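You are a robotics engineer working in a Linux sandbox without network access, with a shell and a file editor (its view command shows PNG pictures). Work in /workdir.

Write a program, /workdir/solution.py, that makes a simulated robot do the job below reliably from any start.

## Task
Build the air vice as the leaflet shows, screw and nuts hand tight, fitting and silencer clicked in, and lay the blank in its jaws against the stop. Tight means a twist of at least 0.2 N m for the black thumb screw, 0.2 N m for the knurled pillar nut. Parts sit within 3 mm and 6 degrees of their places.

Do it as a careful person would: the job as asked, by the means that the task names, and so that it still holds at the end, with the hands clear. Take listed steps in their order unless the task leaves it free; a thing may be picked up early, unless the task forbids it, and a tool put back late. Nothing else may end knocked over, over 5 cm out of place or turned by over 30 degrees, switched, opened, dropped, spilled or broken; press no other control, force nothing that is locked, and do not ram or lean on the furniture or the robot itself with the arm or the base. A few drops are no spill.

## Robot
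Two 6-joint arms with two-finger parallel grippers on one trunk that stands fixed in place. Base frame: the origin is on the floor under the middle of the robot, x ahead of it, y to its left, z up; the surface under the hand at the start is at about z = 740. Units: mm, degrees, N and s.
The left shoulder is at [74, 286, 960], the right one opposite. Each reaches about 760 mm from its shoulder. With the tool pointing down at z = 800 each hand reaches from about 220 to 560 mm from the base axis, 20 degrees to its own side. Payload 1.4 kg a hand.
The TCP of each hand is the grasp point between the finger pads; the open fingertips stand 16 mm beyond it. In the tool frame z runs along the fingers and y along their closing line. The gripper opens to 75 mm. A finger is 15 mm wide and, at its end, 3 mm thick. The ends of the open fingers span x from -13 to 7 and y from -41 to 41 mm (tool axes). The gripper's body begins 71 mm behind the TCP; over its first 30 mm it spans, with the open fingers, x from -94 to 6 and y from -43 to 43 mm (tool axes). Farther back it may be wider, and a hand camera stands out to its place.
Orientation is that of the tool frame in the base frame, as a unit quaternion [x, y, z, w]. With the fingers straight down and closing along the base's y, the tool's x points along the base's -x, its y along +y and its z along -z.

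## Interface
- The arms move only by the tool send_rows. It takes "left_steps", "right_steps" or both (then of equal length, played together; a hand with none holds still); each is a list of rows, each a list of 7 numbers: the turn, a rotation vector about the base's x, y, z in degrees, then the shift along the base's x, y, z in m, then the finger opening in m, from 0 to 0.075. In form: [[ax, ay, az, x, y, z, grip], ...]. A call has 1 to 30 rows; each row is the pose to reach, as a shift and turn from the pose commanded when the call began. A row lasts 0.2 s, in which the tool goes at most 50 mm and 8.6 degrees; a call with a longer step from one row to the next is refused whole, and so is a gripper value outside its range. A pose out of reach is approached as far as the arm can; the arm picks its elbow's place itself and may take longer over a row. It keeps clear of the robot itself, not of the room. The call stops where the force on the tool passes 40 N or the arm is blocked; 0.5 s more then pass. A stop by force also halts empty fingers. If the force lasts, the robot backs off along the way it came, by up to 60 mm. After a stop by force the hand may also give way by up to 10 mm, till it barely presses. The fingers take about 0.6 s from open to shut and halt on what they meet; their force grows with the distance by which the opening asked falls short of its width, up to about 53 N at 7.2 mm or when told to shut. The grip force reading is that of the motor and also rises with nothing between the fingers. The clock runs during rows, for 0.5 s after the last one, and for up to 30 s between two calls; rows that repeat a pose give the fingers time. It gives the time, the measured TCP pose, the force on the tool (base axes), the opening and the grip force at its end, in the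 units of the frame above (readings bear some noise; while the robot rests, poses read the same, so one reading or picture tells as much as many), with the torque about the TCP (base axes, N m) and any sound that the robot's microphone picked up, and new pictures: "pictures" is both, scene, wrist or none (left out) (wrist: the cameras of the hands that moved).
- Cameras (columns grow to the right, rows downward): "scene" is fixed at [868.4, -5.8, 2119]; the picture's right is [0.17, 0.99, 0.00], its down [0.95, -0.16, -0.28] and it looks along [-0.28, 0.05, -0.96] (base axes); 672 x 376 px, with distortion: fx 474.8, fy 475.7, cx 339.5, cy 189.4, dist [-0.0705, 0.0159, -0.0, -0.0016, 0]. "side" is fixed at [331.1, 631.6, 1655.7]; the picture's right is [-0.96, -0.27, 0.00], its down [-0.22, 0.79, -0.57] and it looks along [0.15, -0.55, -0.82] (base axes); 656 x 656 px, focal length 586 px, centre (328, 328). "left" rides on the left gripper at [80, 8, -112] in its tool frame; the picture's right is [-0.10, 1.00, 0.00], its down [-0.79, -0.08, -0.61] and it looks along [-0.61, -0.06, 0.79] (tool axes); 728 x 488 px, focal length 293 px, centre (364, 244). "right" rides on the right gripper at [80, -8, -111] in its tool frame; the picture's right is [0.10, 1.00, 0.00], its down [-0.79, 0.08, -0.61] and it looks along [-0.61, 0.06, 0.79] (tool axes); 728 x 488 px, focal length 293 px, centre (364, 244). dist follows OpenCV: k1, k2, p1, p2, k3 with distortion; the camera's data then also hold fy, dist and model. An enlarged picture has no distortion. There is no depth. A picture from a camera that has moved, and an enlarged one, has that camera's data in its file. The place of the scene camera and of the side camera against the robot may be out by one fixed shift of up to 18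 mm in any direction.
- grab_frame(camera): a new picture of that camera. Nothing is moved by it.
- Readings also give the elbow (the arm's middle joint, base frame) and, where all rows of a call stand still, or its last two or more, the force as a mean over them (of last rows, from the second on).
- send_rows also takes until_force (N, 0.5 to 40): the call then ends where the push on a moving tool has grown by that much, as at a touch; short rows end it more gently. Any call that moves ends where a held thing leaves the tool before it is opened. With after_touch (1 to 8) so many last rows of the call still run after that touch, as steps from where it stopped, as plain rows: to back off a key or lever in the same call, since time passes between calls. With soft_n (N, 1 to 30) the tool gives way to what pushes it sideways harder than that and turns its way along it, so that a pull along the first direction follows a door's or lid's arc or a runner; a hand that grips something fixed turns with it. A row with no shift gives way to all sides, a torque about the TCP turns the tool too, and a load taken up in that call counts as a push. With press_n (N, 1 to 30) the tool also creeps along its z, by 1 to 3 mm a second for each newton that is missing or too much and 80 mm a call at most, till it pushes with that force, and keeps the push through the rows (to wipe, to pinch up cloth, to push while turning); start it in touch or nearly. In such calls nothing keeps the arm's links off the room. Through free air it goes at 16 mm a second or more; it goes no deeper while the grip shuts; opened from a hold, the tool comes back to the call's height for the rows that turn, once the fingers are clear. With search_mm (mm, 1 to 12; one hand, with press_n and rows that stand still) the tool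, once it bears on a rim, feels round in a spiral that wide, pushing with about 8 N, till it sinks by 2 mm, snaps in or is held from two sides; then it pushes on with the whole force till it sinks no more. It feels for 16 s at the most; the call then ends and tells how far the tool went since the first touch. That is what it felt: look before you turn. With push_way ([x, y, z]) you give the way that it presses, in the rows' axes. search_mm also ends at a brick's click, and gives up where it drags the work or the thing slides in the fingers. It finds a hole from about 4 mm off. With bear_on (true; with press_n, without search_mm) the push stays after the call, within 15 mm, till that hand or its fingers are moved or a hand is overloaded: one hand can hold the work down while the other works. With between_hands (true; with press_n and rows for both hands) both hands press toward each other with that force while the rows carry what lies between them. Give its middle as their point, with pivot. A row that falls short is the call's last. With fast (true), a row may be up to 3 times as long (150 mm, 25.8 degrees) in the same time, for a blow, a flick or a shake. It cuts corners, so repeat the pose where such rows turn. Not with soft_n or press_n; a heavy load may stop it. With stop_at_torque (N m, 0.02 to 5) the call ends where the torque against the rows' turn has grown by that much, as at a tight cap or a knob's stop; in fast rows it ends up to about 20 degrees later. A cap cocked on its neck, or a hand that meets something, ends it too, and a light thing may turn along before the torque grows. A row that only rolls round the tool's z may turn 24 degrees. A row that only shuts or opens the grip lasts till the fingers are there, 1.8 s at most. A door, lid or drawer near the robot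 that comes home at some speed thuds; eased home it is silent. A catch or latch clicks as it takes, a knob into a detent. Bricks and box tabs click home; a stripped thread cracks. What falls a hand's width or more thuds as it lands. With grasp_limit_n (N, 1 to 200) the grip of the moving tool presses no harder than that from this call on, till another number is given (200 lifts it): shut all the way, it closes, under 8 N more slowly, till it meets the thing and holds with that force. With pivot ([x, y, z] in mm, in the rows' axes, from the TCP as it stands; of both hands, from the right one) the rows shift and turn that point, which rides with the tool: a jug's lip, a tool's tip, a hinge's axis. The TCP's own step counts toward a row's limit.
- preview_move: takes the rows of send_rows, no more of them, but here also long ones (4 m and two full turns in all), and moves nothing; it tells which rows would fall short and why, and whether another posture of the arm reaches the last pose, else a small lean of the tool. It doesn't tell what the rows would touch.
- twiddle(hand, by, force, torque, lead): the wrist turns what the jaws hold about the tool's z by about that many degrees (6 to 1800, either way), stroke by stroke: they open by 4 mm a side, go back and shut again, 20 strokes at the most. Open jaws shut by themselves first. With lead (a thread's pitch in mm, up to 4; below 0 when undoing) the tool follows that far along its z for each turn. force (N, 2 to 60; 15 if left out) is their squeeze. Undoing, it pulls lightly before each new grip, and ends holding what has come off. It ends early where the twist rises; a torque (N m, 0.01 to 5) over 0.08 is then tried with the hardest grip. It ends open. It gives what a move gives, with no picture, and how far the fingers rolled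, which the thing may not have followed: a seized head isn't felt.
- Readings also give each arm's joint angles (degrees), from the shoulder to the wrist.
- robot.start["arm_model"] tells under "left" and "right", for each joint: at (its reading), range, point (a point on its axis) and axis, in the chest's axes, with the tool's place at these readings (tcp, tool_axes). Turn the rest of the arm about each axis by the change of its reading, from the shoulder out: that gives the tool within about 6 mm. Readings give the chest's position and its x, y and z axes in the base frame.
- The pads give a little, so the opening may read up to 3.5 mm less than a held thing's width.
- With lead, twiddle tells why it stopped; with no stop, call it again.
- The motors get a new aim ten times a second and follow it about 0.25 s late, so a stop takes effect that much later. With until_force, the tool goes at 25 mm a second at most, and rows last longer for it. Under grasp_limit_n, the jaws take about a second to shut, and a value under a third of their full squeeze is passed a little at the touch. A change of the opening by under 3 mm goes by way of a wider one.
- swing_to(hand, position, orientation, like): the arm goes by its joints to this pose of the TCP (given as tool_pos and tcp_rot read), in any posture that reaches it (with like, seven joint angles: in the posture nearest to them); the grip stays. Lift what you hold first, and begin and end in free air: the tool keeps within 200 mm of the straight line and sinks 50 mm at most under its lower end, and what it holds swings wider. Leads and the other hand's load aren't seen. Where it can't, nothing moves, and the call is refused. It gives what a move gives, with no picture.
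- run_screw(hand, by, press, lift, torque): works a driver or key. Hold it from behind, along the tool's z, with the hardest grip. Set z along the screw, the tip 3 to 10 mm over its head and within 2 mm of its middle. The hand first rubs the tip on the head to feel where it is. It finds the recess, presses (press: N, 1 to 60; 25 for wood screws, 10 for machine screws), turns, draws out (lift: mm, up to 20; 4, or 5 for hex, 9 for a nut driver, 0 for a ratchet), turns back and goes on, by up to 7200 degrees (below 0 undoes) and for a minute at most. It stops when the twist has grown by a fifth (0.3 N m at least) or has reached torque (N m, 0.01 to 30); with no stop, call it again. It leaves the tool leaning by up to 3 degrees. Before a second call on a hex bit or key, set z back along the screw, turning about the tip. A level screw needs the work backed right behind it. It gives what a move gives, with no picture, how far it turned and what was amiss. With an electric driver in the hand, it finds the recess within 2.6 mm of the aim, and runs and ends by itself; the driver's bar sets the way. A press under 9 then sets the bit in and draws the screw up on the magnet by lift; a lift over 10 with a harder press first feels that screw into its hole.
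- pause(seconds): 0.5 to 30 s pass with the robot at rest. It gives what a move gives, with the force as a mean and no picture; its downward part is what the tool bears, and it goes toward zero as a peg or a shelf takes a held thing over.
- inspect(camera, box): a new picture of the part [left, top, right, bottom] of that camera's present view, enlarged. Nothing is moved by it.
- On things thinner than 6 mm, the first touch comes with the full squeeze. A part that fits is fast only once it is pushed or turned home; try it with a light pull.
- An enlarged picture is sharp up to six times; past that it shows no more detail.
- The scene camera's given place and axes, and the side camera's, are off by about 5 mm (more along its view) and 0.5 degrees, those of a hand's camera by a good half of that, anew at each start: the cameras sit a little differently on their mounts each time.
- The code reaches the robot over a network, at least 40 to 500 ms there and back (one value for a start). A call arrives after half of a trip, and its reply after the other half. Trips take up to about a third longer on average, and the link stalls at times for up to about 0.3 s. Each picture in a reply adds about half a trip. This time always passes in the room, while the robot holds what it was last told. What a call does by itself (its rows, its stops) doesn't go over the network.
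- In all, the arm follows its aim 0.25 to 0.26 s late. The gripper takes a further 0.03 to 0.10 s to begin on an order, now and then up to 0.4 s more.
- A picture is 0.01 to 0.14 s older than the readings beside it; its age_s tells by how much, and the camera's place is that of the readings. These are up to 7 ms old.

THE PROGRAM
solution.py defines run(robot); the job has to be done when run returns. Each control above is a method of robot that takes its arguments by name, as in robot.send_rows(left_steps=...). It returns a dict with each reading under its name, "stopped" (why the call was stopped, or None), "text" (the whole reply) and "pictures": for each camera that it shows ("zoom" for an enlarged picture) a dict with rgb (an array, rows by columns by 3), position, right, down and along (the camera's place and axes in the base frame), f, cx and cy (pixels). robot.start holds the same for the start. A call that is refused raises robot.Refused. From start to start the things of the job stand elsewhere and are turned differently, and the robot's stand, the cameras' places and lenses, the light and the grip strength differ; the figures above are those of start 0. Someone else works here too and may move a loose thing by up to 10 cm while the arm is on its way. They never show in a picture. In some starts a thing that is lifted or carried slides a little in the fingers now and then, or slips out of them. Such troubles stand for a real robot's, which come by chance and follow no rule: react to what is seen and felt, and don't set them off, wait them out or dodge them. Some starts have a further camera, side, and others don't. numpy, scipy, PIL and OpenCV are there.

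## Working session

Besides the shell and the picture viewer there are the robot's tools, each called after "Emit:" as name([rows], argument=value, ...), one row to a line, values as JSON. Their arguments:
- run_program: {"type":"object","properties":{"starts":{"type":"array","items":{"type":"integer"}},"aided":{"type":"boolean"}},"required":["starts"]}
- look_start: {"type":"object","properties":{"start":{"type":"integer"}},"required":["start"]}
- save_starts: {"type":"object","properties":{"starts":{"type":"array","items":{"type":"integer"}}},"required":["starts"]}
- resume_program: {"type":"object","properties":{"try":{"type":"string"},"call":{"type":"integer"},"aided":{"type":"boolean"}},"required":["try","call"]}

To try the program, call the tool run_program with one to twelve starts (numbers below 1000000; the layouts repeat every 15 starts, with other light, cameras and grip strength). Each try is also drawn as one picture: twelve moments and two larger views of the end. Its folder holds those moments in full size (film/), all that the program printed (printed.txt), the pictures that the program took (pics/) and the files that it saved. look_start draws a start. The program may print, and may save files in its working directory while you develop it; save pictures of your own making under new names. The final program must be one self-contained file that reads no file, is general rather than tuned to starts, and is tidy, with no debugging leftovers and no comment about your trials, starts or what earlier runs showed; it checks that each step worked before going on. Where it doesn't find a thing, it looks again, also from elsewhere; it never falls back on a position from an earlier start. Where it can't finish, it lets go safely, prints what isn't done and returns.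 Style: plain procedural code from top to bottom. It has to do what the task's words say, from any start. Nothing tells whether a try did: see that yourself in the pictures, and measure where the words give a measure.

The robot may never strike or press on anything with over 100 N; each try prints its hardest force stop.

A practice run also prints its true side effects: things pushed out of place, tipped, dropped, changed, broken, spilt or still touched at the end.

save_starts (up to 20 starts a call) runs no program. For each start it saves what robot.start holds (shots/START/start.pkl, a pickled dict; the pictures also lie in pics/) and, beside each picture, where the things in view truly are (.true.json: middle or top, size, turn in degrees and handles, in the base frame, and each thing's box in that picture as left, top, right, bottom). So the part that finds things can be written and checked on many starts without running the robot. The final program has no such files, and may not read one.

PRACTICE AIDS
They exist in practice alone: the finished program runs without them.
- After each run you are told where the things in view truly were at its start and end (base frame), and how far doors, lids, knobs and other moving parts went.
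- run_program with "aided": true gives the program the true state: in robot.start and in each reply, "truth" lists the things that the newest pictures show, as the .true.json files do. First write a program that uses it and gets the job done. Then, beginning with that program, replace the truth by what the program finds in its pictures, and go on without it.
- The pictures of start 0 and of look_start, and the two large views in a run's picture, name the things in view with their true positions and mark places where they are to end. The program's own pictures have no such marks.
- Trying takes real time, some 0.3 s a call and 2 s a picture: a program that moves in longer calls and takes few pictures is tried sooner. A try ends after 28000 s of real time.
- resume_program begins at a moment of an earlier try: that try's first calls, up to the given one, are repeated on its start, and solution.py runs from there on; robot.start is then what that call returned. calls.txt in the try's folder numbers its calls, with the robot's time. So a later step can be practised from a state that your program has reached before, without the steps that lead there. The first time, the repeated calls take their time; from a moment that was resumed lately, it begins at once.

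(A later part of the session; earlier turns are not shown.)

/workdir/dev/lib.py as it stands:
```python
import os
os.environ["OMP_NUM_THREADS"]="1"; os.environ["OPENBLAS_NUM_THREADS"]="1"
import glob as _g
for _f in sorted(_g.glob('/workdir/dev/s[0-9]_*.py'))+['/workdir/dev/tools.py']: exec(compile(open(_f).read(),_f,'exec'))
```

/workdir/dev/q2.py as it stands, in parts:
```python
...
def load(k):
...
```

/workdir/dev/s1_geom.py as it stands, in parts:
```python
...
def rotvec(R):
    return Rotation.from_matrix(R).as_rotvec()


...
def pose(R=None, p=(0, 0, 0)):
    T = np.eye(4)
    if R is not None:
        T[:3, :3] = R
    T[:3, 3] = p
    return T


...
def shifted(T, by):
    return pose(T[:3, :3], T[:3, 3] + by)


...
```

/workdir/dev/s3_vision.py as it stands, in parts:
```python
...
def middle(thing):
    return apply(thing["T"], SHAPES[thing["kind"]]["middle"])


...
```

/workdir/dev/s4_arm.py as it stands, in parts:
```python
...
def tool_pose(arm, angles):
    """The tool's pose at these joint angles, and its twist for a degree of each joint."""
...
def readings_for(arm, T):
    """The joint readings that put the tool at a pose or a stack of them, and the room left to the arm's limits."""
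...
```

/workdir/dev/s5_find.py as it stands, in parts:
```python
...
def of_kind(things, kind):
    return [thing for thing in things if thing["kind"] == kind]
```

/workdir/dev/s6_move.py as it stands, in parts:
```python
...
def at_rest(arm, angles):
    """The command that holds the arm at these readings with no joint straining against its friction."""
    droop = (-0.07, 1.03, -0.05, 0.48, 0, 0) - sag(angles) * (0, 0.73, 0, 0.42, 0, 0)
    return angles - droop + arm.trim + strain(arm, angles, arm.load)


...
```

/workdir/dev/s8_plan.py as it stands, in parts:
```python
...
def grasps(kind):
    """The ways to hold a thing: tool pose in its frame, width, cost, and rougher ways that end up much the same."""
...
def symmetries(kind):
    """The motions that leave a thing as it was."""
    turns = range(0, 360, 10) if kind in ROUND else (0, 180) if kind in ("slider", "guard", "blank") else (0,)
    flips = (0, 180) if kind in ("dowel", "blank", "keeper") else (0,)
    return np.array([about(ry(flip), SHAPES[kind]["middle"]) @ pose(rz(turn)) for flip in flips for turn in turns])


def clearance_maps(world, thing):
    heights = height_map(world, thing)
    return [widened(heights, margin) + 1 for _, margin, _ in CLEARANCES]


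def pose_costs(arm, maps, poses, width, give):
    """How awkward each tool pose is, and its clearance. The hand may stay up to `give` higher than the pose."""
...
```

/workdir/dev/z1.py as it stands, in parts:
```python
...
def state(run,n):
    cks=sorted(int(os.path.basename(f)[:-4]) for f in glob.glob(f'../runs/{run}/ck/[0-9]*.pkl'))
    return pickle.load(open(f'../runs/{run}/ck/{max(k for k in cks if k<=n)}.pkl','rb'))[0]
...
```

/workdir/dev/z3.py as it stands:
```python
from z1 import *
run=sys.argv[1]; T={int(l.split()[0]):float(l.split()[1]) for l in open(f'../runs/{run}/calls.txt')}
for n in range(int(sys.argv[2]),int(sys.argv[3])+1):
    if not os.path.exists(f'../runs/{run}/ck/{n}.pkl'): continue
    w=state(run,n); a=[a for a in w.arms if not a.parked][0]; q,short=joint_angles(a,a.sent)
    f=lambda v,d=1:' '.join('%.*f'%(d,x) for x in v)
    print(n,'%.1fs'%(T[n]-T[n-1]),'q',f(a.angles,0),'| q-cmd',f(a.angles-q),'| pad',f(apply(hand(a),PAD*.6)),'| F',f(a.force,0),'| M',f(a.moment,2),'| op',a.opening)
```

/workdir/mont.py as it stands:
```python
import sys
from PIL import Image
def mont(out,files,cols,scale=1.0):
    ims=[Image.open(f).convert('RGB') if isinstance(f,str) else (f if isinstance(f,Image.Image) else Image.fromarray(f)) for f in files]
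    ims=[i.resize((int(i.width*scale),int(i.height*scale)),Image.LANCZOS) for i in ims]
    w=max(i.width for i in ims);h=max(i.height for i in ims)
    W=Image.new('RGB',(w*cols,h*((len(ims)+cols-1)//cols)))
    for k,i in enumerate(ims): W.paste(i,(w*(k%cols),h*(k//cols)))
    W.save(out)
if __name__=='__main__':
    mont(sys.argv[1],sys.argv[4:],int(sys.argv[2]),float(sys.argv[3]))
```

Emit:
run_program(starts=[54,44,31,56,40,33,35,42])

```text
start 54: the program ran to its end; ended at 2431 s after 890 calls; force stops 0; side effects: none; picture: runs/050_start54/film.png
truly, at the start (base frame, mm): short dowel pin middle [528.0, -300.0, 755.0], turned -70.0 degrees; short dowel pin middle [419.0, 36.0, 755.0], turned 34.0 degrees; fixed jaw middle [488.0, 364.0, 756.0], turned -36.0 degrees; sliding jaw middle [422.0, 466.0, 756.0], turned 138.0 degrees; keeper strip middle [680.0, 285.0, 745.0], turned 46.0 degrees; stepped soft jaw middle [575.0, 486.0, 760.0], turned -52.0 degrees; keeper strip middle [697.0, 418.0, 745.0], turned 123.0 degrees; stepped soft jaw middle [505.0, 553.0, 760.0], turned -162.0 degrees; air cylinder middle [656.0, -102.0, 761.0], turned -159.0 degrees; rod guard middle [439.0, -393.0, 758.0], turned 116.0 degrees; orange tipped stop pin middle [425.0, -142.0, 777.0], turned -90.0 degrees; trial blank middle [608.0, -238.0, 750.0], turned 39.0 degrees; black thumb screw middle [421.0, -307.0, 773.0], turned -23.0 degrees; knurled pillar nut middle [481.0, -52.0, 774.0], turned -90.0 degrees; knurled pillar nut middle [481.0, -106.0, 774.0], turned -90.0 degrees; knurled pillar nut middle [481.0, -160.0, 774.0], turned -90.0 degrees
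truly, at the end (base frame, mm): short dowel pin middle [509.0, 266.0, 763.0], turned 129.0 degrees; fixed jaw middle [534.0, 261.0, 778.0], turned -90.0 degrees; sliding jaw middle [535.0, 147.0, 778.0], turned 90.0 degrees; keeper strip middle [490.0, 137.0, 773.0], turned 89.0 degrees; stepped soft jaw middle [534.0, 169.0, 782.0], turned 90.0 degrees; keeper strip middle [580.0, 137.0, 773.0], turned -90.0 degrees; stepped soft jaw middle [534.0, 240.0, 782.0], turned -90.0 degrees; air cylinder middle [534.0, 82.0, 783.0], turned -90.0 degrees; rod guard middle [534.0, 109.0, 780.0], turned 90.0 degrees; orange tipped stop pin middle [573.0, 205.0, 781.0], turned -10.0 degrees; trial blank middle [536.0, 205.0, 807.0], turned 0.0 degrees; black thumb screw middle [535.0, 266.0, 785.0], turned -139.0 degrees; knurled pillar nut middle [587.0, 137.0, 797.0], turned -122.0 degrees; knurled pillar nut middle [587.0, 58.0, 797.0], turned -50.0 degrees; knurled pillar nut middle [483.0, 137.0, 797.0], turned -161.0 degrees; knurled pillar nut middle [483.0, 58.0, 797.0], turned -162.0 degrees
The vice is built and the blank is in its jaws.

start 44: the program ran to its end; ended at 2083 s after 813 calls; force stops 0; side effects: none; picture: runs/050_start44/film.png
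truly, at the start (base frame, mm): short dowel pin middle [438.0, 38.0, 755.0], turned 126.0 degrees; short dowel pin middle [620.0, -306.0, 755.0], turned -58.0 degrees; fixed jaw middle [399.0, 379.0, 756.0], turned -48.0 degrees; sliding jaw middle [497.0, 587.0, 756.0], turned 126.0 degrees; keeper strip middle [699.0, 322.0, 745.0], turned -141.0 degrees; stepped soft jaw middle [523.0, 314.0, 760.0], turned -89.0 degrees; keeper strip middle [632.0, 444.0, 745.0], turned -128.0 degrees; stepped soft jaw middle [526.0, 465.0, 760.0], turned 43.0 degrees; air cylinder middle [617.0, -88.0, 761.0], turned -100.0 degrees; rod guard middle [400.0, 179.0, 758.0], turned 114.0 degrees; orange tipped stop pin middle [400.0, -130.0, 777.0], turned -88.0 degrees; trial blank middle [681.0, -206.0, 750.0], turned 83.0 degrees; black thumb screw middle [411.0, -333.0, 773.0], turned -57.0 degrees; knurled pillar nut middle [471.0, -43.0, 774.0], turned 7.0 degrees; knurled pillar nut middle [455.0, -92.0, 774.0], turned -88.0 degrees; knurled pillar nut middle [456.0, -146.0, 774.0], turned -88.0 degrees
truly, at the end (base frame, mm): short dowel pin middle [561.0, 266.0, 763.0], turned 158.0 degrees; short dowel pin middle [509.0, 266.0, 763.0], turned -7.0 degrees; fixed jaw middle [535.0, 261.0, 778.0], turned -90.0 degrees; sliding jaw middle [535.0, 147.0, 778.0], turned 91.0 degrees; keeper strip middle [489.0, 137.0, 773.0], turned 90.0 degrees; stepped soft jaw middle [535.0, 240.0, 782.0], turned -90.0 degrees; keeper strip middle [580.0, 137.0, 773.0], turned -90.0 degrees; stepped soft jaw middle [535.0, 169.0, 782.0], turned 91.0 degrees; air cylinder middle [535.0, 82.0, 783.0], turned -90.0 degrees; rod guard middle [536.0, 109.0, 780.0], turned 90.0 degrees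; orange tipped stop pin middle [573.0, 205.0, 781.0], turned -88.0 degrees; trial blank middle [534.0, 205.0, 807.0], turned 180.0 degrees; black thumb screw middle [535.0, 266.0, 785.0], turned 113.0 degrees; knurled pillar nut middle [587.0, 58.0, 797.0], turned 0.0 degrees; knurled pillar nut middle [587.0, 137.0, 797.0], turned -137.0 degrees; knurled pillar nut middle [483.0, 137.0, 797.0], turned -148.0 degrees
While fitting the rod guard: the guard is not where it was.
The vice is built and the blank is in its jaws.

start 31: the program ran to its end; ended at 2753 s after 1013 calls; force stops 0; side effects: none; picture: runs/050_start31/film.png
truly, at the start (base frame, mm): short dowel pin middle [428.0, -46.0, 755.0], turned -53.0 degrees; short dowel pin middle [607.0, -162.0, 755.0], turned 40.0 degrees; fixed jaw middle [460.0, 253.0, 756.0], turned -166.0 degrees; sliding jaw middle [495.0, 371.0, 756.0], turned -93.0 degrees; keeper strip middle [464.0, 56.0, 745.0], turned -110.0 degrees; stepped soft jaw middle [728.0, 303.0, 760.0], turned 24.0 degrees; keeper strip middle [615.0, 229.0, 745.0], turned 164.0 degrees; stepped soft jaw middle [615.0, 413.0, 760.0], turned 36.0 degrees; air cylinder middle [722.0, -206.0, 761.0], turned 112.0 degrees; rod guard middle [528.0, -499.0, 758.0], turned 127.0 degrees; orange tipped stop pin middle [462.0, -246.0, 777.0], turned -88.0 degrees; trial blank middle [680.0, -385.0, 750.0], turned 62.0 degrees; black thumb screw middle [585.0, -330.0, 773.0], turned -5.0 degrees; knurled pillar nut middle [490.0, -63.0, 758.0], turned -64.0 degrees; knurled pillar nut middle [481.0, -163.0, 774.0], turned -47.0 degrees; knurled pillar nut middle [554.0, -189.0, 758.0], turned -50.0 degrees
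truly, at the end (base frame, mm): short dowel pin middle [611.0, 166.0, 763.0], turned 47.0 degrees; short dowel pin middle [559.0, 166.0, 763.0], turned 100.0 degrees; fixed jaw middle [585.0, 161.0, 778.0], turned -90.0 degrees; sliding jaw middle [585.0, 47.0, 778.0], turned -90.0 degrees; keeper strip middle [630.0, 38.0, 773.0], turned -90.0 degrees; stepped soft jaw middle [585.0, 140.0, 782.0], turned -90.0 degrees; keeper strip middle [540.0, 38.0, 773.0], turned 90.0 degrees; stepped soft jaw middle [584.0, 69.0, 782.0], turned 90.0 degrees; air cylinder middle [584.0, -18.0, 783.0], turned -90.0 degrees; rod guard middle [584.0, 6.0, 780.0], turned -90.0 degrees; orange tipped stop pin middle [623.0, 105.0, 781.0], turned -98.0 degrees; trial blank middle [584.0, 105.0, 807.0], turned -180.0 degrees; black thumb screw middle [585.0, 166.0, 785.0], turned -49.0 degrees; knurled pillar nut middle [533.0, 37.0, 797.0], turned -105.0 degrees; knurled pillar nut middle [637.0, 37.0, 797.0], turned -38.0 degrees; knurled pillar nut middle [533.0, -42.0, 797.0], turned -12.0 degrees
The vice is built and the blank is in its jaws.

start 56: the program ran to its end; ended at 1982 s after 844 calls; force stops 0; side effects: none; picture: runs/050_start56/film.png
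truly, at the start (base frame, mm): short dowel pin middle [512.0, -262.0, 755.0], turned 59.0 degrees; short dowel pin middle [460.0, -470.0, 755.0], turned -87.0 degrees; fixed jaw middle [251.0, 208.0, 756.0], turned -8.0 degrees; sliding jaw middle [343.0, 312.0, 756.0], turned -158.0 degrees; keeper strip middle [530.0, 247.0, 745.0], turned -27.0 degrees; stepped soft jaw middle [490.0, 115.0, 760.0], turned -44.0 degrees; keeper strip middle [526.0, 34.0, 745.0], turned -110.0 degrees; stepped soft jaw middle [313.0, 89.0, 760.0], turned 163.0 degrees; air cylinder middle [453.0, -377.0, 761.0], turned -89.0 degrees; rod guard middle [592.0, -399.0, 758.0], turned 178.0 degrees; orange tipped stop pin middle [257.0, -369.0, 777.0], turned -87.0 degrees; trial blank middle [537.0, -495.0, 750.0], turned -151.0 degrees; black thumb screw middle [369.0, -526.0, 773.0], turned -14.0 degrees; knurled pillar nut middle [267.0, -201.0, 758.0], turned 90.0 degrees; knurled pillar nut middle [310.0, -330.0, 774.0], turned -87.0 degrees; knurled pillar nut middle [314.0, -384.0, 774.0], turned -87.0 degrees
truly, at the end (base frame, mm): short dowel pin middle [359.0, 16.0, 763.0], turned -60.0 degrees; short dowel pin middle [411.0, 16.0, 763.0], turned -146.0 degrees; fixed jaw middle [385.0, 11.0, 778.0], turned -90.0 degrees; sliding jaw middle [385.0, -103.0, 778.0], turned 90.0 degrees; keeper strip middle [340.0, -112.0, 773.0], turned 90.0 degrees; stepped soft jaw middle [386.0, -10.0, 782.0], turned -90.0 degrees; keeper strip middle [430.0, -113.0, 773.0], turned -90.0 degrees; stepped soft jaw middle [384.0, -81.0, 782.0], turned 91.0 degrees; air cylinder middle [384.0, -168.0, 783.0], turned -90.0 degrees; rod guard middle [384.0, -143.0, 780.0], turned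 -90.0 degrees; orange tipped stop pin middle [257.0, -369.0, 777.0], turned -87.0 degrees; trial blank middle [537.0, -495.0, 750.0], turned -151.0 degrees; black thumb screw middle [385.0, 16.0, 785.0], turned 84.0 degrees; knurled pillar nut middle [333.0, -192.0, 797.0], turned -43.0 degrees; knurled pillar nut middle [437.0, -113.0, 797.0], turned 16.0 degrees; knurled pillar nut middle [437.0, -192.0, 797.0], turned 157.0 degrees
While fitting the fixed jaw: stopped in row 14 (left hand): the held thing left the tool; the commanded pose is now the measured one.
While fitting the fitting: the fitting is not where it was.
While fitting the fitting: the fitting is not where it was.
While fitting the fitting: the fingers have landed on something beside the fitting.
While fitting the fitting: the fingers have landed on something beside the fitting.
While fitting the fitting: the fitting is not where it was.
While fitting the fitting: the fingers have landed on something beside the fitting.
While fitting the fitting: the fitting is not where it was.
While fitting the fitting: the fingers have landed on something beside the fitting.
While fitting the fitting: the fitting is not where it was.
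Not done: fitting, stop pin, blank

start 40: the program ran to its end; ended at 2457 s after 959 calls; force stops 0; side effects: none; picture: runs/050_start40/film.png
truly, at the start (base frame, mm): short dowel pin middle [476.0, 305.0, 755.0], turned -50.0 degrees; short dowel pin middle [440.0, 74.0, 755.0], turned 77.0 degrees; fixed jaw middle [468.0, 396.0, 756.0], turned 178.0 degrees; sliding jaw middle [623.0, 538.0, 756.0], turned -13.0 degrees; keeper strip middle [452.0, 172.0, 745.0], turned -161.0 degrees; stepped soft jaw middle [665.0, 417.0, 760.0], turned -32.0 degrees; keeper strip middle [714.0, 277.0, 745.0], turned 63.0 degrees; stepped soft jaw middle [468.0, 537.0, 760.0], turned 169.0 degrees; air cylinder middle [718.0, -120.0, 761.0], turned 179.0 degrees; rod guard middle [619.0, -3.0, 758.0], turned -140.0 degrees; orange tipped stop pin middle [457.0, -83.0, 777.0], turned -90.0 degrees; trial blank middle [610.0, -105.0, 750.0], turned -75.0 degrees; black thumb screw middle [564.0, -320.0, 773.0], turned 170.0 degrees; knurled pillar nut middle [487.0, 75.0, 758.0], turned -172.0 degrees; knurled pillar nut middle [534.0, -50.0, 774.0], turned -134.0 degrees; knurled pillar nut middle [513.0, -101.0, 774.0], turned -90.0 degrees
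truly, at the end (base frame, mm): short dowel pin middle [611.0, 316.0, 763.0], turned -140.0 degrees; short dowel pin middle [559.0, 316.0, 763.0], turned 110.0 degrees; fixed jaw middle [585.0, 311.0, 778.0], turned -90.0 degrees; sliding jaw middle [584.0, 197.0, 778.0], turned -90.0 degrees; keeper strip middle [629.0, 187.0, 773.0], turned -90.0 degrees; stepped soft jaw middle [585.0, 218.0, 782.0], turned 90.0 degrees; keeper strip middle [539.0, 187.0, 773.0], turned 90.0 degrees; stepped soft jaw middle [585.0, 290.0, 782.0], turned -90.0 degrees; air cylinder middle [584.0, 132.0, 783.0], turned -90.0 degrees; rod guard middle [585.0, 157.0, 780.0], turned -92.0 degrees; orange tipped stop pin middle [622.0, 255.0, 781.0], turned -70.0 degrees; trial blank middle [584.0, 254.0, 807.0], turned -180.0 degrees; black thumb screw middle [585.0, 316.0, 785.0], turned -176.0 degrees; knurled pillar nut middle [637.0, 187.0, 797.0], turned 97.0 degrees; knurled pillar nut middle [637.0, 108.0, 797.0], turned -123.0 degrees; knurled pillar nut middle [533.0, 108.0, 797.0], turned 149.0 degrees
While fitting the fixed jaw: the fixed is not where it was.
While fitting the air cylinder: the cylinder is not where it was.
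The vice is built and the blank is in its jaws.

start 33: the program ran to its end; ended at 2354 s after 901 calls; force stops 0; side effects: none; picture: runs/050_start33/film.png
truly, at the start (base frame, mm): short dowel pin middle [532.0, -175.0, 755.0], turned -56.0 degrees; short dowel pin middle [354.0, -37.0, 755.0], turned 116.0 degrees; fixed jaw middle [409.0, 358.0, 756.0], turned -72.0 degrees; sliding jaw middle [447.0, 444.0, 756.0], turned 93.0 degrees; keeper strip middle [595.0, 374.0, 745.0], turned -93.0 degrees; stepped soft jaw middle [576.0, 478.0, 760.0], turned -55.0 degrees; keeper strip middle [748.0, 539.0, 745.0], turned -7.0 degrees; stepped soft jaw middle [669.0, 547.0, 760.0], turned 45.0 degrees; air cylinder middle [679.0, -104.0, 761.0], turned 123.0 degrees; rod guard middle [544.0, -127.0, 758.0], turned -93.0 degrees; orange tipped stop pin middle [416.0, -133.0, 777.0], turned -88.0 degrees; trial blank middle [710.0, -254.0, 750.0], turned 98.0 degrees; black thumb screw middle [471.0, -296.0, 773.0], turned -8.0 degrees; knurled pillar nut middle [485.0, -40.0, 774.0], turned 21.0 degrees; knurled pillar nut middle [471.0, -96.0, 774.0], turned -88.0 degrees; knurled pillar nut middle [472.0, -150.0, 774.0], turned -88.0 degrees
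truly, at the end (base frame, mm): short dowel pin middle [509.0, 266.0, 763.0], turned 35.0 degrees; short dowel pin middle [561.0, 266.0, 763.0], turned 19.0 degrees; fixed jaw middle [535.0, 261.0, 778.0], turned -90.0 degrees; sliding jaw middle [535.0, 147.0, 778.0], turned 91.0 degrees; keeper strip middle [579.0, 137.0, 773.0], turned -90.0 degrees; stepped soft jaw middle [535.0, 241.0, 782.0], turned -90.0 degrees; keeper strip middle [490.0, 137.0, 773.0], turned 90.0 degrees; stepped soft jaw middle [535.0, 168.0, 782.0], turned 91.0 degrees; air cylinder middle [535.0, 81.0, 783.0], turned -90.0 degrees; rod guard middle [534.0, 109.0, 780.0], turned -90.0 degrees; orange tipped stop pin middle [573.0, 205.0, 781.0], turned -78.0 degrees; trial blank middle [536.0, 205.0, 807.0], turned 180.0 degrees; black thumb screw middle [535.0, 266.0, 785.0], turned 12.0 degrees; knurled pillar nut middle [587.0, 137.0, 797.0], turned 19.0 degrees; knurled pillar nut middle [587.0, 58.0, 797.0], turned -67.0 degrees; knurled pillar nut middle [483.0, 58.0, 797.0], turned 155.0 degrees
While fitting the dowel: the dowel is not where it was.
The vice is built and the blank is in its jaws.

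start 35: the program ran to its end; ended at 2401 s after 879 calls; force stops 0; side effects: none; picture: runs/050_start35/film.png
truly, at the start (base frame, mm): short dowel pin middle [430.0, -24.0, 755.0], turned 73.0 degrees; short dowel pin middle [385.0, 100.0, 755.0], turned -139.0 degrees; fixed jaw middle [401.0, 222.0, 756.0], turned -30.0 degrees; sliding jaw middle [556.0, 487.0, 756.0], turned 120.0 degrees; keeper strip middle [670.0, 43.0, 745.0], turned -51.0 degrees; stepped soft jaw middle [606.0, 213.0, 760.0], turned -85.0 degrees; keeper strip middle [752.0, 331.0, 745.0], turned 133.0 degrees; stepped soft jaw middle [531.0, 321.0, 760.0], turned 83.0 degrees; air cylinder middle [648.0, -169.0, 761.0], turned 180.0 degrees; rod guard middle [629.0, -426.0, 758.0], turned -123.0 degrees; orange tipped stop pin middle [407.0, -233.0, 777.0], turned -90.0 degrees; trial blank middle [649.0, -308.0, 750.0], turned 99.0 degrees; black thumb screw middle [480.0, -473.0, 773.0], turned 25.0 degrees; knurled pillar nut middle [497.0, -112.0, 758.0], turned -10.0 degrees; knurled pillar nut middle [463.0, -197.0, 774.0], turned -90.0 degrees; knurled pillar nut middle [503.0, -275.0, 758.0], turned 61.0 degrees
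truly, at the end (base frame, mm): short dowel pin middle [508.0, 166.0, 763.0], turned 58.0 degrees; short dowel pin middle [561.0, 166.0, 763.0], turned 124.0 degrees; fixed jaw middle [535.0, 161.0, 778.0], turned -90.0 degrees; sliding jaw middle [534.0, 46.0, 778.0], turned 90.0 degrees; keeper strip middle [489.0, 37.0, 773.0], turned 90.0 degrees; stepped soft jaw middle [534.0, 68.0, 782.0], turned 90.0 degrees; keeper strip middle [580.0, 37.0, 773.0], turned -90.0 degrees; stepped soft jaw middle [535.0, 141.0, 782.0], turned -90.0 degrees; air cylinder middle [534.0, -19.0, 783.0], turned -90.0 degrees; rod guard middle [534.0, 8.0, 780.0], turned -90.0 degrees; orange tipped stop pin middle [573.0, 105.0, 781.0], turned 0.0 degrees; trial blank middle [536.0, 105.0, 807.0], turned 0.0 degrees; black thumb screw middle [534.0, 166.0, 785.0], turned 6.0 degrees; knurled pillar nut middle [587.0, 37.0, 797.0], turned -31.0 degrees; knurled pillar nut middle [587.0, -42.0, 797.0], turned -163.0 degrees; knurled pillar nut middle [483.0, 37.0, 797.0], turned -7.0 degrees
The vice is built and the blank is in its jaws.

start 42: the program ran to its end; ended at 3206 s after 1231 calls; force stops 1, the hardest at 40 N; side effects: none; picture: runs/050_start42/film.png
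truly, at the start (base frame, mm): short dowel pin middle [400.0, 61.0, 755.0], turned 158.0 degrees; short dowel pin middle [488.0, 35.0, 755.0], turned -15.0 degrees; fixed jaw middle [467.0, 218.0, 756.0], turned 143.0 degrees; sliding jaw middle [564.0, 458.0, 756.0], turned -68.0 degrees; keeper strip middle [432.0, 430.0, 745.0], turned -67.0 degrees; stepped soft jaw middle [541.0, 317.0, 760.0], turned -1.0 degrees; keeper strip middle [746.0, 103.0, 745.0], turned -14.0 degrees; stepped soft jaw middle [688.0, 296.0, 760.0], turned -150.0 degrees; air cylinder middle [638.0, -175.0, 761.0], turned -77.0 degrees; rod guard middle [753.0, -144.0, 758.0], turned 176.0 degrees; orange tipped stop pin middle [457.0, -183.0, 777.0], turned -90.0 degrees; trial blank middle [620.0, -344.0, 750.0], turned -146.0 degrees; black thumb screw middle [508.0, -393.0, 773.0], turned 143.0 degrees; knurled pillar nut middle [490.0, -36.0, 758.0], turned 152.0 degrees; knurled pillar nut middle [513.0, -147.0, 774.0], turned -90.0 degrees; knurled pillar nut middle [492.0, -193.0, 774.0], turned -171.0 degrees
truly, at the end (base frame, mm): short dowel pin middle [611.0, 216.0, 763.0], turned -91.0 degrees; short dowel pin middle [559.0, 216.0, 763.0], turned 1.0 degrees; fixed jaw middle [585.0, 211.0, 778.0], turned -90.0 degrees; sliding jaw middle [585.0, 97.0, 778.0], turned -89.0 degrees; keeper strip middle [630.0, 87.0, 773.0], turned -90.0 degrees; stepped soft jaw middle [584.0, 119.0, 782.0], turned 90.0 degrees; keeper strip middle [540.0, 88.0, 773.0], turned 90.0 degrees; stepped soft jaw middle [585.0, 190.0, 782.0], turned -90.0 degrees; air cylinder middle [585.0, 32.0, 783.0], turned -90.0 degrees; rod guard middle [586.0, 59.0, 780.0], turned 90.0 degrees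; orange tipped stop pin middle [623.0, 155.0, 781.0], turned -83.0 degrees; trial blank middle [584.0, 155.0, 807.0], turned -180.0 degrees; black thumb screw middle [585.0, 216.0, 785.0], turned -149.0 degrees; knurled pillar nut middle [637.0, 87.0, 797.0], turned 142.0 degrees; knurled pillar nut middle [637.0, 8.0, 797.0], turned -92.0 degrees; knurled pillar nut middle [533.0, 8.0, 797.0], turned -126.0 degrees
While fitting the sliding jaw: the slider does not sit right.
While fitting the keeper strip: the keeper is out of reach.
While fitting the keeper strip: stopped in row 1 (left hand): the held thing left the tool; the commanded pose is now the measured one.
While fitting the pillar nut: stopped in row 1 (left hand): the force on the tool passed its limit at 40 N (the readings are from after the stop); the commanded pose is now the measured one.
The vice is built and the blank is in its jaws.
```

```bash
cd /workdir; dev/S 050_start56 050_start42 | cut -c1-800; n=$(grep "DONE silencer" runs/050_start56/log.txt | sed -E 's/^\[([0-9]+).*/\1/'); W=130 dev/G 050_start56 $n 790 group | grep -v "True$"; grep "examine" runs/050_start56/log.txt | head -5 | cut -c1-150
```

```text
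== 050_start56
66 dowel;83 dowel;92 T l held thing left tool; comma;144 fixed;211 screw;227 slider;244 keeper;271 keeper;291 cylinder;352 nut;412 nut;479 nut;557 nut;576 soft;609 soft;632 guard;648 silencer;650 T fitting is not where it was;673 T fitting is not where it was;697 T fingers have landed on something;721 T fingers have landed on something;748 T fitting is not where it was;772 T fingers have landed on something;795 T fitting is not where it was;819 T fingers have landed on something;842 T fitting is not where it was;
== 050_start42
58 dowel;75 dowel;103 fixed;222 screw;313 T slider does not sit right;331 slider;348 keeper;419 T keeper is out of reach;450 T l held thing left tool; comm;506 keeper;582 cylinder;723 nut;848 nut;876 T l force on tool passed its limit;945 nut;1048 nut;1065 soft;1091 soft;1111 guard;1132 silencer;1152 fitting;1172 pin;1229 blank;
648 bearings right 0.85 559 [-0.48 0.25 0.19 -0.12 -0.04 -0.01] [19.1 0.32 -0.16 -0.5 -0.79 -0.43 0.81 -1.43 3.5 0.58]
648 HOME? silencer 0.82 117 [0.08 -0.58 1.13 0.07 0.18 -0.]
648 DONE silencer
648 plan fitting right rough pick 5.69 direct 2000.00 0.00 via 11.82 tilt 14.12 J3 147.48
650 closely fitting 0.00 0 [0. 0. 0. 0. 0. 0.]
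650 TROUBLE the fitting is not where it was
666 gone fitting 0.50 [211. -359. 748.]
671 examine ['fitting'] [218. -347. 758.] fitting 0.86 [212. -357. 743.] 88.26
671 plan fitting right rough pick 8.25 direct 2000.00 0.00 via 11.82 tilt 12.88 J3 148.00
673 closely fitting 0.00 0 [0. 0. 0. 0. 0. 0.]
673 TROUBLE the fitting is not where it was
689 gone fitting 0.55 [212. -357. 748.]
694 examine ['fitting'] [218. -347. 758.] fitting 0.85 [212. -357. 745.] 88.11
694 plan fitting right rough pick 9.22 direct 2000.00 0.00 via 11.82 tilt 12.16 J3 152.26
696 closely fitting 0.83 92 [1.59 -1.2 -0.85 -3.56 -1.56 -0.36]
697 alight [9.4 2.3 140.3 -0.9 -3.2 0.6] J3 152 False
697 TROUBLE the fingers have landed on something beside the fitting
713 gone fitting 0.65 [214. -359. 748.]
718 examine ['fitting'] [218. -347. 758.] fitting 0.84 [212. -357. 745.] 88.81
718 plan fitting right rough pick 9.97 direct 2000.00 0.00 via 11.89 tilt 22.24 J3 149.96
720 closely fitting 0.87 98 [2.99 0.27 -0.68 -3.09 -0.78 3.06]
721 alight [-1.4 1. 38.6 1.3 -2.9 0.2] J3 150 False
721 TROUBLE the fingers have landed on something beside the fitting
742 examine ['fitting'] [214. -354. 748.] fitting 0.41 [216. -357. 753.] 167.14
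746 examine ['fitting'] [218. -347. 758.] fitting 0.87 [212. -357. 745.] 88.19
746 plan fitting right rough pick 10.75 direct 2000.00 0.00 via 11.82 tilt 10.46 J3 149.25
748 closely fitting 0.00 0 [0. 0. 0. 0. 0. 0.]
748 TROUBLE the fitting is not where it was
764 gone fitting 0.42 [212. -357. 748.]
769 examine ['fitting'] [218. -347. 758.] fitting 0.85 [212. -357. 746.] 88.10
769 plan fitting right rough pick 11.28 direct 2000.00 0.00 via 11.82 tilt 12.59 J3 152.42
771 closely fitting 0.80 92 [1.28 -1.11 -0.96 -4.02 -1.64 -0.4]
772 alight [5.7 1.8 142.9 -0.8 -2.2 0.2] J3 153 False
772 TROUBLE the fingers have landed on something beside the fitting
788 gone fitting 0.65 [214. -358. 748.]
[48 103s 115r] examine ['fitting'] [ 218. -347.  758.] fitting 0.83 [ 212. -357.  746.] 88.45
[113 225s 217r] examine ['soft', 'fitting'] [350. 110. 758.] soft 0.90 [351.  80. 749.] 89.89
[117 239s 226r] examine ['fitting'] [328.  65. 758.] fitting 0.21 [321.  86. 752.] 161.22
[124 256s 236r] examine ['fitting'] [ 218. -347.  758.] fitting 0.85 [ 211. -358.  745.] 88.47
[671 1711s 1832r] examine ['fitting'] [ 218. -347.  758.] fitting 0.86 [ 212. -357.  743.] 88.26
```

```bash
cd /workdir; grep -E "^\[(649|672|695|719|747|770) " runs/050_start56/log.txt; cd dev; python3 z3.py 050_start56 649 649; python3 z3.py 050_start56 672 672;  python3 z3.py 050_start56 695 698; python3 z3.py 050_start56 719 722;  python3 z3.py 050_start56 770 773; echo; grep -E "fitting|gripped" ../runs/046_start26/log.txt | tail -16 | cut -c1-140; cd ..; python3 mont.py v/m.png 3 0.8 runs/050_start56/o/0650* runs/050_start56/o/0671* runs/050_start56/o/0673* runs/050_start56/o/0696* runs/050_start56/o/0720*; python3 - <<'E'
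import sys; sys.path.insert(0,'/workdir/dev')
import os; os.chdir('/workdir/dev')
exec(open('z1.py').read().split("if __name")[0])
for r,n in (('050_start56',649),('046_start26',760)):
    w=state(r,n); print(of_kind(w.things,'beam')[0]['T'][:3].round(3), w.arms[1].error, middle(of_kind(w.things,'fitting')[0]), middle(w.base))
E
```

```text
[649 1690s 1802r] alight [ 1.7 -1.3 -0.3 -0.  -0.2 -0. ] J3 144 True
[672 1724s 1848r] alight [ 0.4 -0.3  0.7 -0.1  0.1  0.1] J3 144 True
[695 1758s 1899r] alight [ 7.4 -3.7 88.1 -0.1 -1.4 -1. ] J3 148 True
[719 1790s 1945r] alight [ 6.   2.3 12.2  2.2 -6.6  0.5] J3 146 True
[747 1843s 2018r] alight [ 0.   0.2  0.9 -0.1  0.2  0.1] J3 145 True
[770 1875s 2060r] alight [ 7.4 -3.5 87.  -0.3 -1.5 -1.1] J3 148 True
649 13.7s q -28 6 144 38 -10 -37 | q-cmd -0.2 0.9 -0.4 0.3 0.0 -0.0 | pad 213.2 -361.6 800.5 | F 3 -2 -2 | M -0.03 0.07 -0.01 | op 75.0
672 13.5s q -25 6 144 38 -8 -37 | q-cmd 0.0 0.6 -0.3 0.6 0.2 0.1 | pad 212.8 -359.0 801.5 | F 2 -1 -1 | M 0.03 0.05 -0.03 | op 75.0
695 12.8s q -13 -11 135 57 13 8 | q-cmd -1.1 -12.3 -13.4 25.0 -0.1 0.1 | pad 220.2 -359.8 888.4 | F 4 -3 1 | M 0.08 0.05 0.03 | op 36.9
697 2.2s q -11 -15 136 58 13 9 | q-cmd 1.5 -26.4 -17.3 41.0 0.3 1.1 | pad 223.5 -355.0 896.6 | F -1 -2 2 | M 0.00 0.04 0.02 | op 36.9
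698 1.1s q -10 -16 104 86 13 9 | q-cmd 5.3 -19.0 1.2 10.1 14.4 10.1 | pad 239.4 -355.2 1034.1 | F -0 -1 1 | M -0.04 -0.07 -0.01 | op 36.9
719 10.9s q 9 -4 148 42 18 -40 | q-cmd -0.4 -8.7 2.0 0.3 -0.8 -0.9 | pad 219.2 -353.3 833.2 | F 4 2 -1 | M -0.06 0.02 -0.10 | op 40.8
721 2.1s q 10 8 152 29 19 -42 | q-cmd -0.3 -14.0 1.0 10.4 -0.6 -0.5 | pad 214.9 -354.3 792.5 | F 0 1 2 | M 0.01 0.05 -0.02 | op 40.8
722 3.3s q -15 0 95 84 0 1 | q-cmd 0.7 -2.8 -5.7 5.9 1.8 -0.5 | pad 299.1 -351.8 1016.3 | F -5 2 -3 | M -0.07 -0.04 0.06 | op 40.8
770 10.2s q -12 -11 136 57 14 9 | q-cmd -0.9 -12.3 -13.2 24.7 0.1 0.4 | pad 220.2 -359.5 887.5 | F 3 -3 1 | M 0.10 0.09 0.05 | op 40.8
772 1.9s q -11 -15 135 59 14 9 | q-cmd 1.1 -26.4 -17.9 42.6 0.4 1.1 | pad 219.5 -355.2 899.2 | F -0 -1 2 | M 0.00 0.09 -0.01 | op 40.8
773 1.2s q -10 -17 107 84 14 10 | q-cmd 5.5 -19.8 4.1 8.5 15.1 10.9 | pad 235.9 -355.4 1024.3 | F -3 -2 -1 | M 0.05 -0.08 0.01 | op 40.8

[763 1809s 1413r] plan fitting right rough pick 5.36 direct 2000.00 0.00 via 11.97 tilt 7.23 J3 148.48
[765 1821s 1417r] closely fitting 0.00 0 [0. 0. 0. 0. 0. 0.]
[765 1821s 1417r] TROUBLE the fitting is not where it was
[786 1838s 1433r] examine ['fitting'] [ 192. -362.  748.] fitting 0.82 [ 188. -366.  743.] 89.30
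[786 1838s 1441r] plan fitting right rough pick 9.24 direct 2000.00 0.00 via 11.99 tilt 16.10 J3 155.62
[788 1853s 1446r] closely fitting 0.90 113 [ 4.47  0.75 -0.7  -4.06 -1.48 -0.07]
[790 1858s 1448r] gripped 12.80 [ 1.07  0.65 -3.6  -0.22 -0.15 -0.11]
[794 1867s 1454r] held fitting 0.94 139 [  4.8   -0.36  -0.51  -0.96 -11.1   -0.79]
[797 1874s 1460r] plan fitting right  pick 1.35 direct 0.47 0.00 via 1000.00 tilt 50.00 J3 88.85
[799 1882s 1463r] closely fitting 0.95 126 [-3.42  1.75 -1.96  0.06  2.61 -0.21]
[801 1888s 1465r] gripped 12.50 [-2.27 -1.42 -0.57  0.05 -0.48 -0.18]
[806 1896s 1473r] held fitting 0.94 98 [-1.37  0.02  1.17 -0.44  1.37 -0.29]
[813 1904s 1482r] HOME? fitting 0.96 123 [-0.49  0.52  1.12 -0.13  1.4   0.05]
[813 1904s 1482r] DONE fitting
[817 1917s 1489r] gripped 9.00 [ 0.55 -0.44 -0.28 -0.06 -0.06  0.07]
[834 1951s 1517r] gripped 56.00 [ 1.05 -0.3   0.27 -0.01  0.26  0.04]
[[ 1.   -0.   -0.   15.45]
 [ 0.    1.   -0.01  7.11]
 [ 0.    0.01  1.   -2.48]] [19.1   0.32 -0.16 -0.5  -0.79 -0.43  0.81 -1.43  3.5   0.58] [ 211.2 -358.8  747.8] [398.72 -95.4  765.5 ]
[[ 1.   -0.   -0.   -8.79]
 [ 0.    1.   -0.   -1.57]
 [ 0.    0.    1.   -1.48]] [-4.75 -8.05  1.67 -0.62 -0.23 -0.47  0.59 -1.55  3.2   0.47] [ 191.61 -362.33  747.94] [ 376.06 -103.54  765.5 ]
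```

View /workdir/v/m.png

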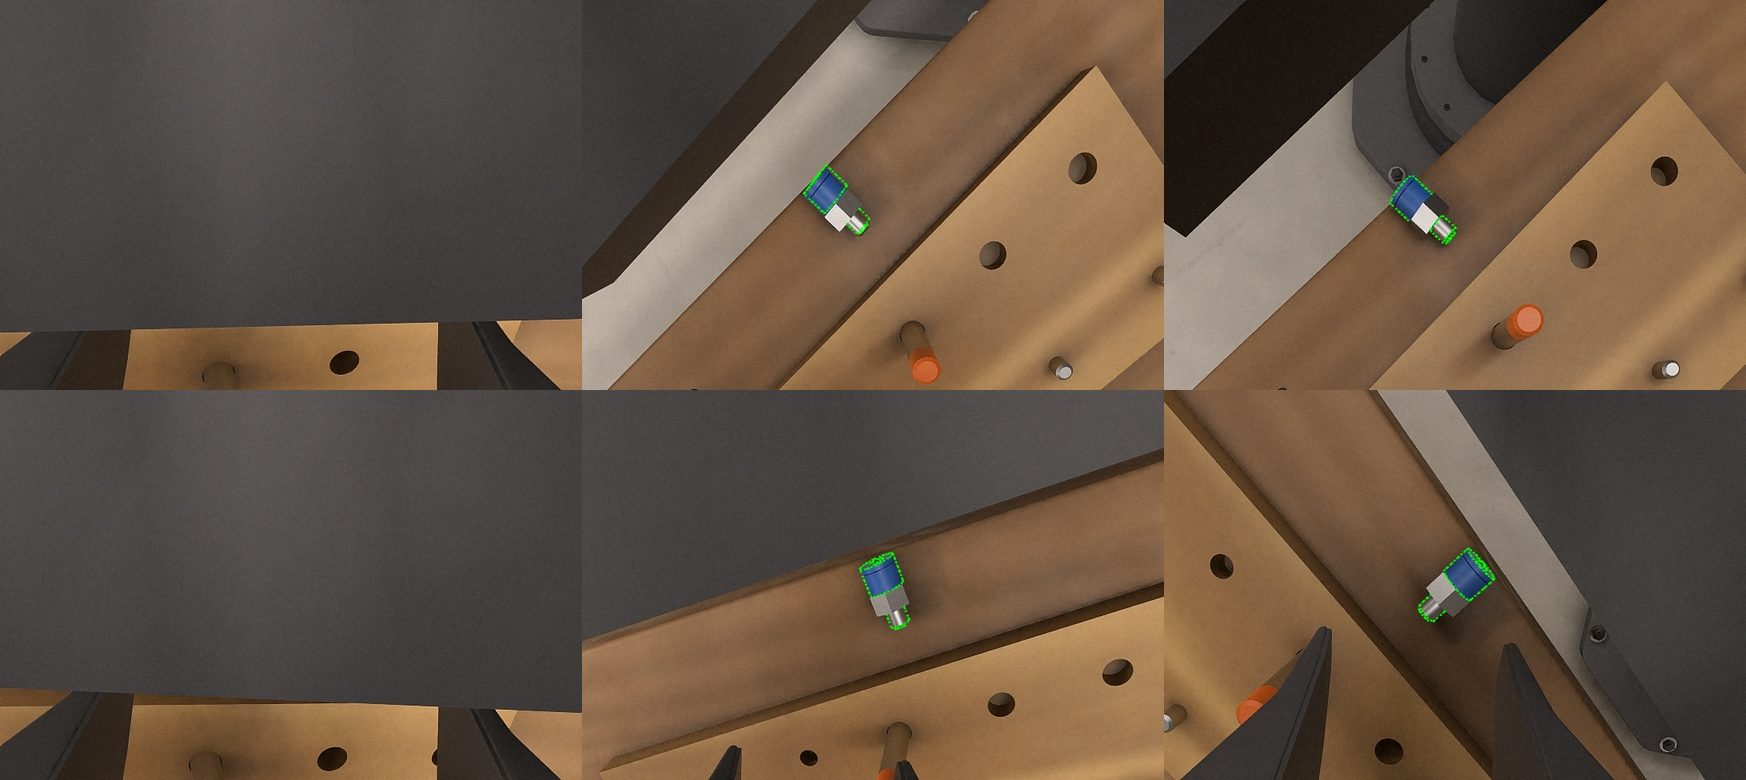

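```bash
cd /workdir/dev; python3 - <<'E'
exec(open('z1.py').read().split("if __name")[0])
w=state('050_start56',670); w.grasps={}
w0=state('050_start56',672); th=of_kind(w0.things,'fitting')[0]; w=w0
arm=w.arms[1]; arm.local=np.eye(4); maps=clearance_maps(w,th); C=[]
for way in grasps('fitting'):
    holds,extras=zip((way.G,0),*way.rough)
    poses=(th['T']@symmetries('fitting'))[:,None]@np.array(holds)
    for rough,width in ((slice(1),way.width),(slice(1,None),way.width+14)):
        c,l=pose_costs(arm,maps,poses[:,rough],width,4.0); c=c+extras[rough]
        for i in np.argwhere(c<NEVER): C.append((c[tuple(i)],l[tuple(i)],poses[:,rough][tuple(i)]))
C.sort(key=lambda c:c[0]); keep=[]
for c in C:
    if all(np.linalg.norm((c[2]-k[2])*(60,60,60,1))>10 for k in keep): keep.append(c)
print(len(C),len(keep))
out=[(c,l,readings_for(arm,T)[0],tool_pose(arm,at_rest(arm,readings_for(arm,T)[0]))[0]) for c,l,T in keep[:160]]
pickle.dump(out,open('CAND.pkl','wb'))
for o in out[:12]: print('%.1f'%o[0],o[1],o[2].round())
E
cat > ../solution.py <<'E'
import sys
sys.path.insert(0,'/workdir/dev')
from lib import *
def run(robot):
    C=pickle.load(open('/workdir/dev/CAND.pkl','rb')); out=[]
    T0=pose(DOWN,(300,-350,900))
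    r=robot.swing_to(hand='right',position=T0[:3,3].tolist(),orientation=Rotation.from_matrix(T0[:3,:3]).as_quat().tolist())
    row=lambda T:np.r_[np.degrees(rotvec(T[:3,:3]@T0[:3,:3].T)),(T-T0)[:3,3]/1000,0.04].tolist()
    for c,l,q,T in C:
        r=robot.preview_move(right_steps=[row(shifted(T,(50,0,60))),row(shifted(T,(0,0,50))),row(shifted(T,(0,0,25))),row(T)])
        out.append({k:v for k,v in r.items() if k!='pictures'})
    pickle.dump(out,open('P.pkl','wb'))
    for o in out[:3]: print(str(o)[:700])
E
```

```text
45 32
5.2 2 [-26.  17. 148.  24.  -8. -37.]
5.4 2 [-21.  13. 152.  18.  -0. -17.]
6.7 0 [ -9.  14. 154.  16.  10. -19.]
6.9 3 [-17.  22. 143.  27.   4. -13.]
7.1 0 [-17.  16. 151.  20.   2. -28.]
8.6 1 [-14.  14. 152.  18.  11.   6.]
9.1 1 [  4.  12. 159.  10.  19. -22.]
9.1 1 [-10.  19. 147.  23.  12.  -4.]
9.1 1 [-21.  25. 140.  32.  -4. -33.]
9.5 1 [  7.  17. 155.  15.  19. -32.]
9.5 2 [-14.  31. 135.  36.   7. -10.]
10.1 0 [-16.  16. 149.  22.   2. -27.]
```

Emit:
run_program(starts=[56], aided=true)

```text
start 56: the program ran to its end; ended at 8 s after 33 calls; force stops 0; side effects: none; picture: runs/051_start56/film.png
truly, at the start (base frame, mm): short dowel pin middle [512.0, -262.0, 755.0], turned 59.0 degrees; short dowel pin middle [460.0, -470.0, 755.0], turned -87.0 degrees; fixed jaw middle [251.0, 208.0, 756.0], turned -8.0 degrees; sliding jaw middle [343.0, 312.0, 756.0], turned -158.0 degrees; keeper strip middle [530.0, 247.0, 745.0], turned -27.0 degrees; stepped soft jaw middle [490.0, 115.0, 760.0], turned -44.0 degrees; keeper strip middle [526.0, 34.0, 745.0], turned -110.0 degrees; stepped soft jaw middle [313.0, 89.0, 760.0], turned 163.0 degrees; air cylinder middle [453.0, -377.0, 761.0],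 turned -89.0 degrees; rod guard middle [592.0, -399.0, 758.0], turned 178.0 degrees; orange tipped stop pin middle [257.0, -369.0, 777.0], turned -87.0 degrees; trial blank middle [537.0, -495.0, 750.0], turned -151.0 degrees; black thumb screw middle [369.0, -526.0, 773.0], turned -14.0 degrees; knurled pillar nut middle [267.0, -201.0, 758.0], turned 90.0 degrees; knurled pillar nut middle [310.0, -330.0, 774.0], turned -87.0 degrees; knurled pillar nut middle [314.0, -384.0, 774.0], turned -87.0 degrees
truly, at the end (base frame, mm): short dowel pin middle [512.0, -262.0, 755.0], turned 59.0 degrees; short dowel pin middle [460.0, -470.0, 755.0], turned -87.0 degrees; fixed jaw middle [251.0, 208.0, 756.0], turned -8.0 degrees; sliding jaw middle [343.0, 312.0, 756.0], turned -158.0 degrees; keeper strip middle [530.0, 247.0, 745.0], turned -27.0 degrees; stepped soft jaw middle [490.0, 115.0, 760.0], turned -44.0 degrees; keeper strip middle [526.0, 34.0, 745.0], turned -110.0 degrees; stepped soft jaw middle [313.0, 89.0, 760.0], turned 163.0 degrees; air cylinder middle [453.0, -377.0, 761.0], turned -89.0 degrees; rod guard middle [592.0, -399.0, 758.0], turned 178.0 degrees; orange tipped stop pin middle [257.0, -369.0, 777.0], turned -87.0 degrees; trial blank middle [537.0, -495.0, 750.0], turned -151.0 degrees; black thumb screw middle [369.0, -526.0, 773.0], turned -14.0 degrees; knurled pillar nut middle [267.0, -201.0, 758.0], turned 90.0 degrees; knurled pillar nut middle [310.0, -330.0, 774.0], turned -87.0 degrees; knurled pillar nut middle [314.0, -384.0, 774.0], turned -87.0 degrees
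{'stopped': None, 'text': 'every row is in reach', 'every row is in reach': '', 'truth': [{'name': 'short dowel pin', 'centre': [512.0, -262.0, 755.0], 'size': [10.0, 10.0, 30.0], 'yaw': 59.0, 'tilt': 0, 'foot_top_z': [740.0, 770.0]}, {'name': 'short dowel pin', 'centre': [460.0, -470.0, 755.0], 'size': [10.0, 10.0, 30.0], 'yaw': -87.0, 'tilt': 0, 'foot_top_z': [740.0, 770.0]}, {'name': 'fixed jaw', 'centre': [251.0, 208.0, 756.0], 'size': [38.0, 76.0, 32.0], 'yaw': -8.0, 'tilt': 0, 'foot_top_z': [740.0, 772.0]}, {'name': 'sliding jaw', 'centre': [343.0, 312.0, 756.0], 'size': [40.0, 72.0, 32.0], 'yaw': -158.0, 'tilt': 0, 'foot_top_z': [740.0, 772.0]}, {'name': 'keeper strip', 'centre': [530
{'stopped': None, 'text': 'every row is in reach', 'every row is in reach': '', 'truth': [{'name': 'short dowel pin', 'centre': [512.0, -262.0, 755.0], 'size': [10.0, 10.0, 30.0], 'yaw': 59.0, 'tilt': 0, 'foot_top_z': [740.0, 770.0]}, {'name': 'short dowel pin', 'centre': [460.0, -470.0, 755.0], 'size': [10.0, 10.0, 30.0], 'yaw': -87.0, 'tilt': 0, 'foot_top_z': [740.0, 770.0]}, {'name': 'fixed jaw', 'centre': [251.0, 208.0, 756.0], 'size': [38.0, 76.0, 32.0], 'yaw': -8.0, 'tilt': 0, 'foot_top_z': [740.0, 772.0]}, {'name': 'sliding jaw', 'centre': [343.0, 312.0, 756.0], 'size': [40.0, 72.0, 32.0], 'yaw': -158.0, 'tilt': 0, 'foot_top_z': [740.0, 772.0]}, {'name': 'keeper strip', 'centre': [530
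{'stopped': None, 'text': 'every row is in reach', 'every row is in reach': '', 'truth': [{'name': 'short dowel pin', 'centre': [512.0, -262.0, 755.0], 'size': [10.0, 10.0, 30.0], 'yaw': 59.0, 'tilt': 0, 'foot_top_z': [740.0, 770.0]}, {'name': 'short dowel pin', 'centre': [460.0, -470.0, 755.0], 'size': [10.0, 10.0, 30.0], 'yaw': -87.0, 'tilt': 0, 'foot_top_z': [740.0, 770.0]}, {'name': 'fixed jaw', 'centre': [251.0, 208.0, 756.0], 'size': [38.0, 76.0, 32.0], 'yaw': -8.0, 'tilt': 0, 'foot_top_z': [740.0, 772.0]}, {'name': 'sliding jaw', 'centre': [343.0, 312.0, 756.0], 'size': [40.0, 72.0, 32.0], 'yaw': -158.0, 'tilt': 0, 'foot_top_z': [740.0, 772.0]}, {'name': 'keeper strip', 'centre': [530
```

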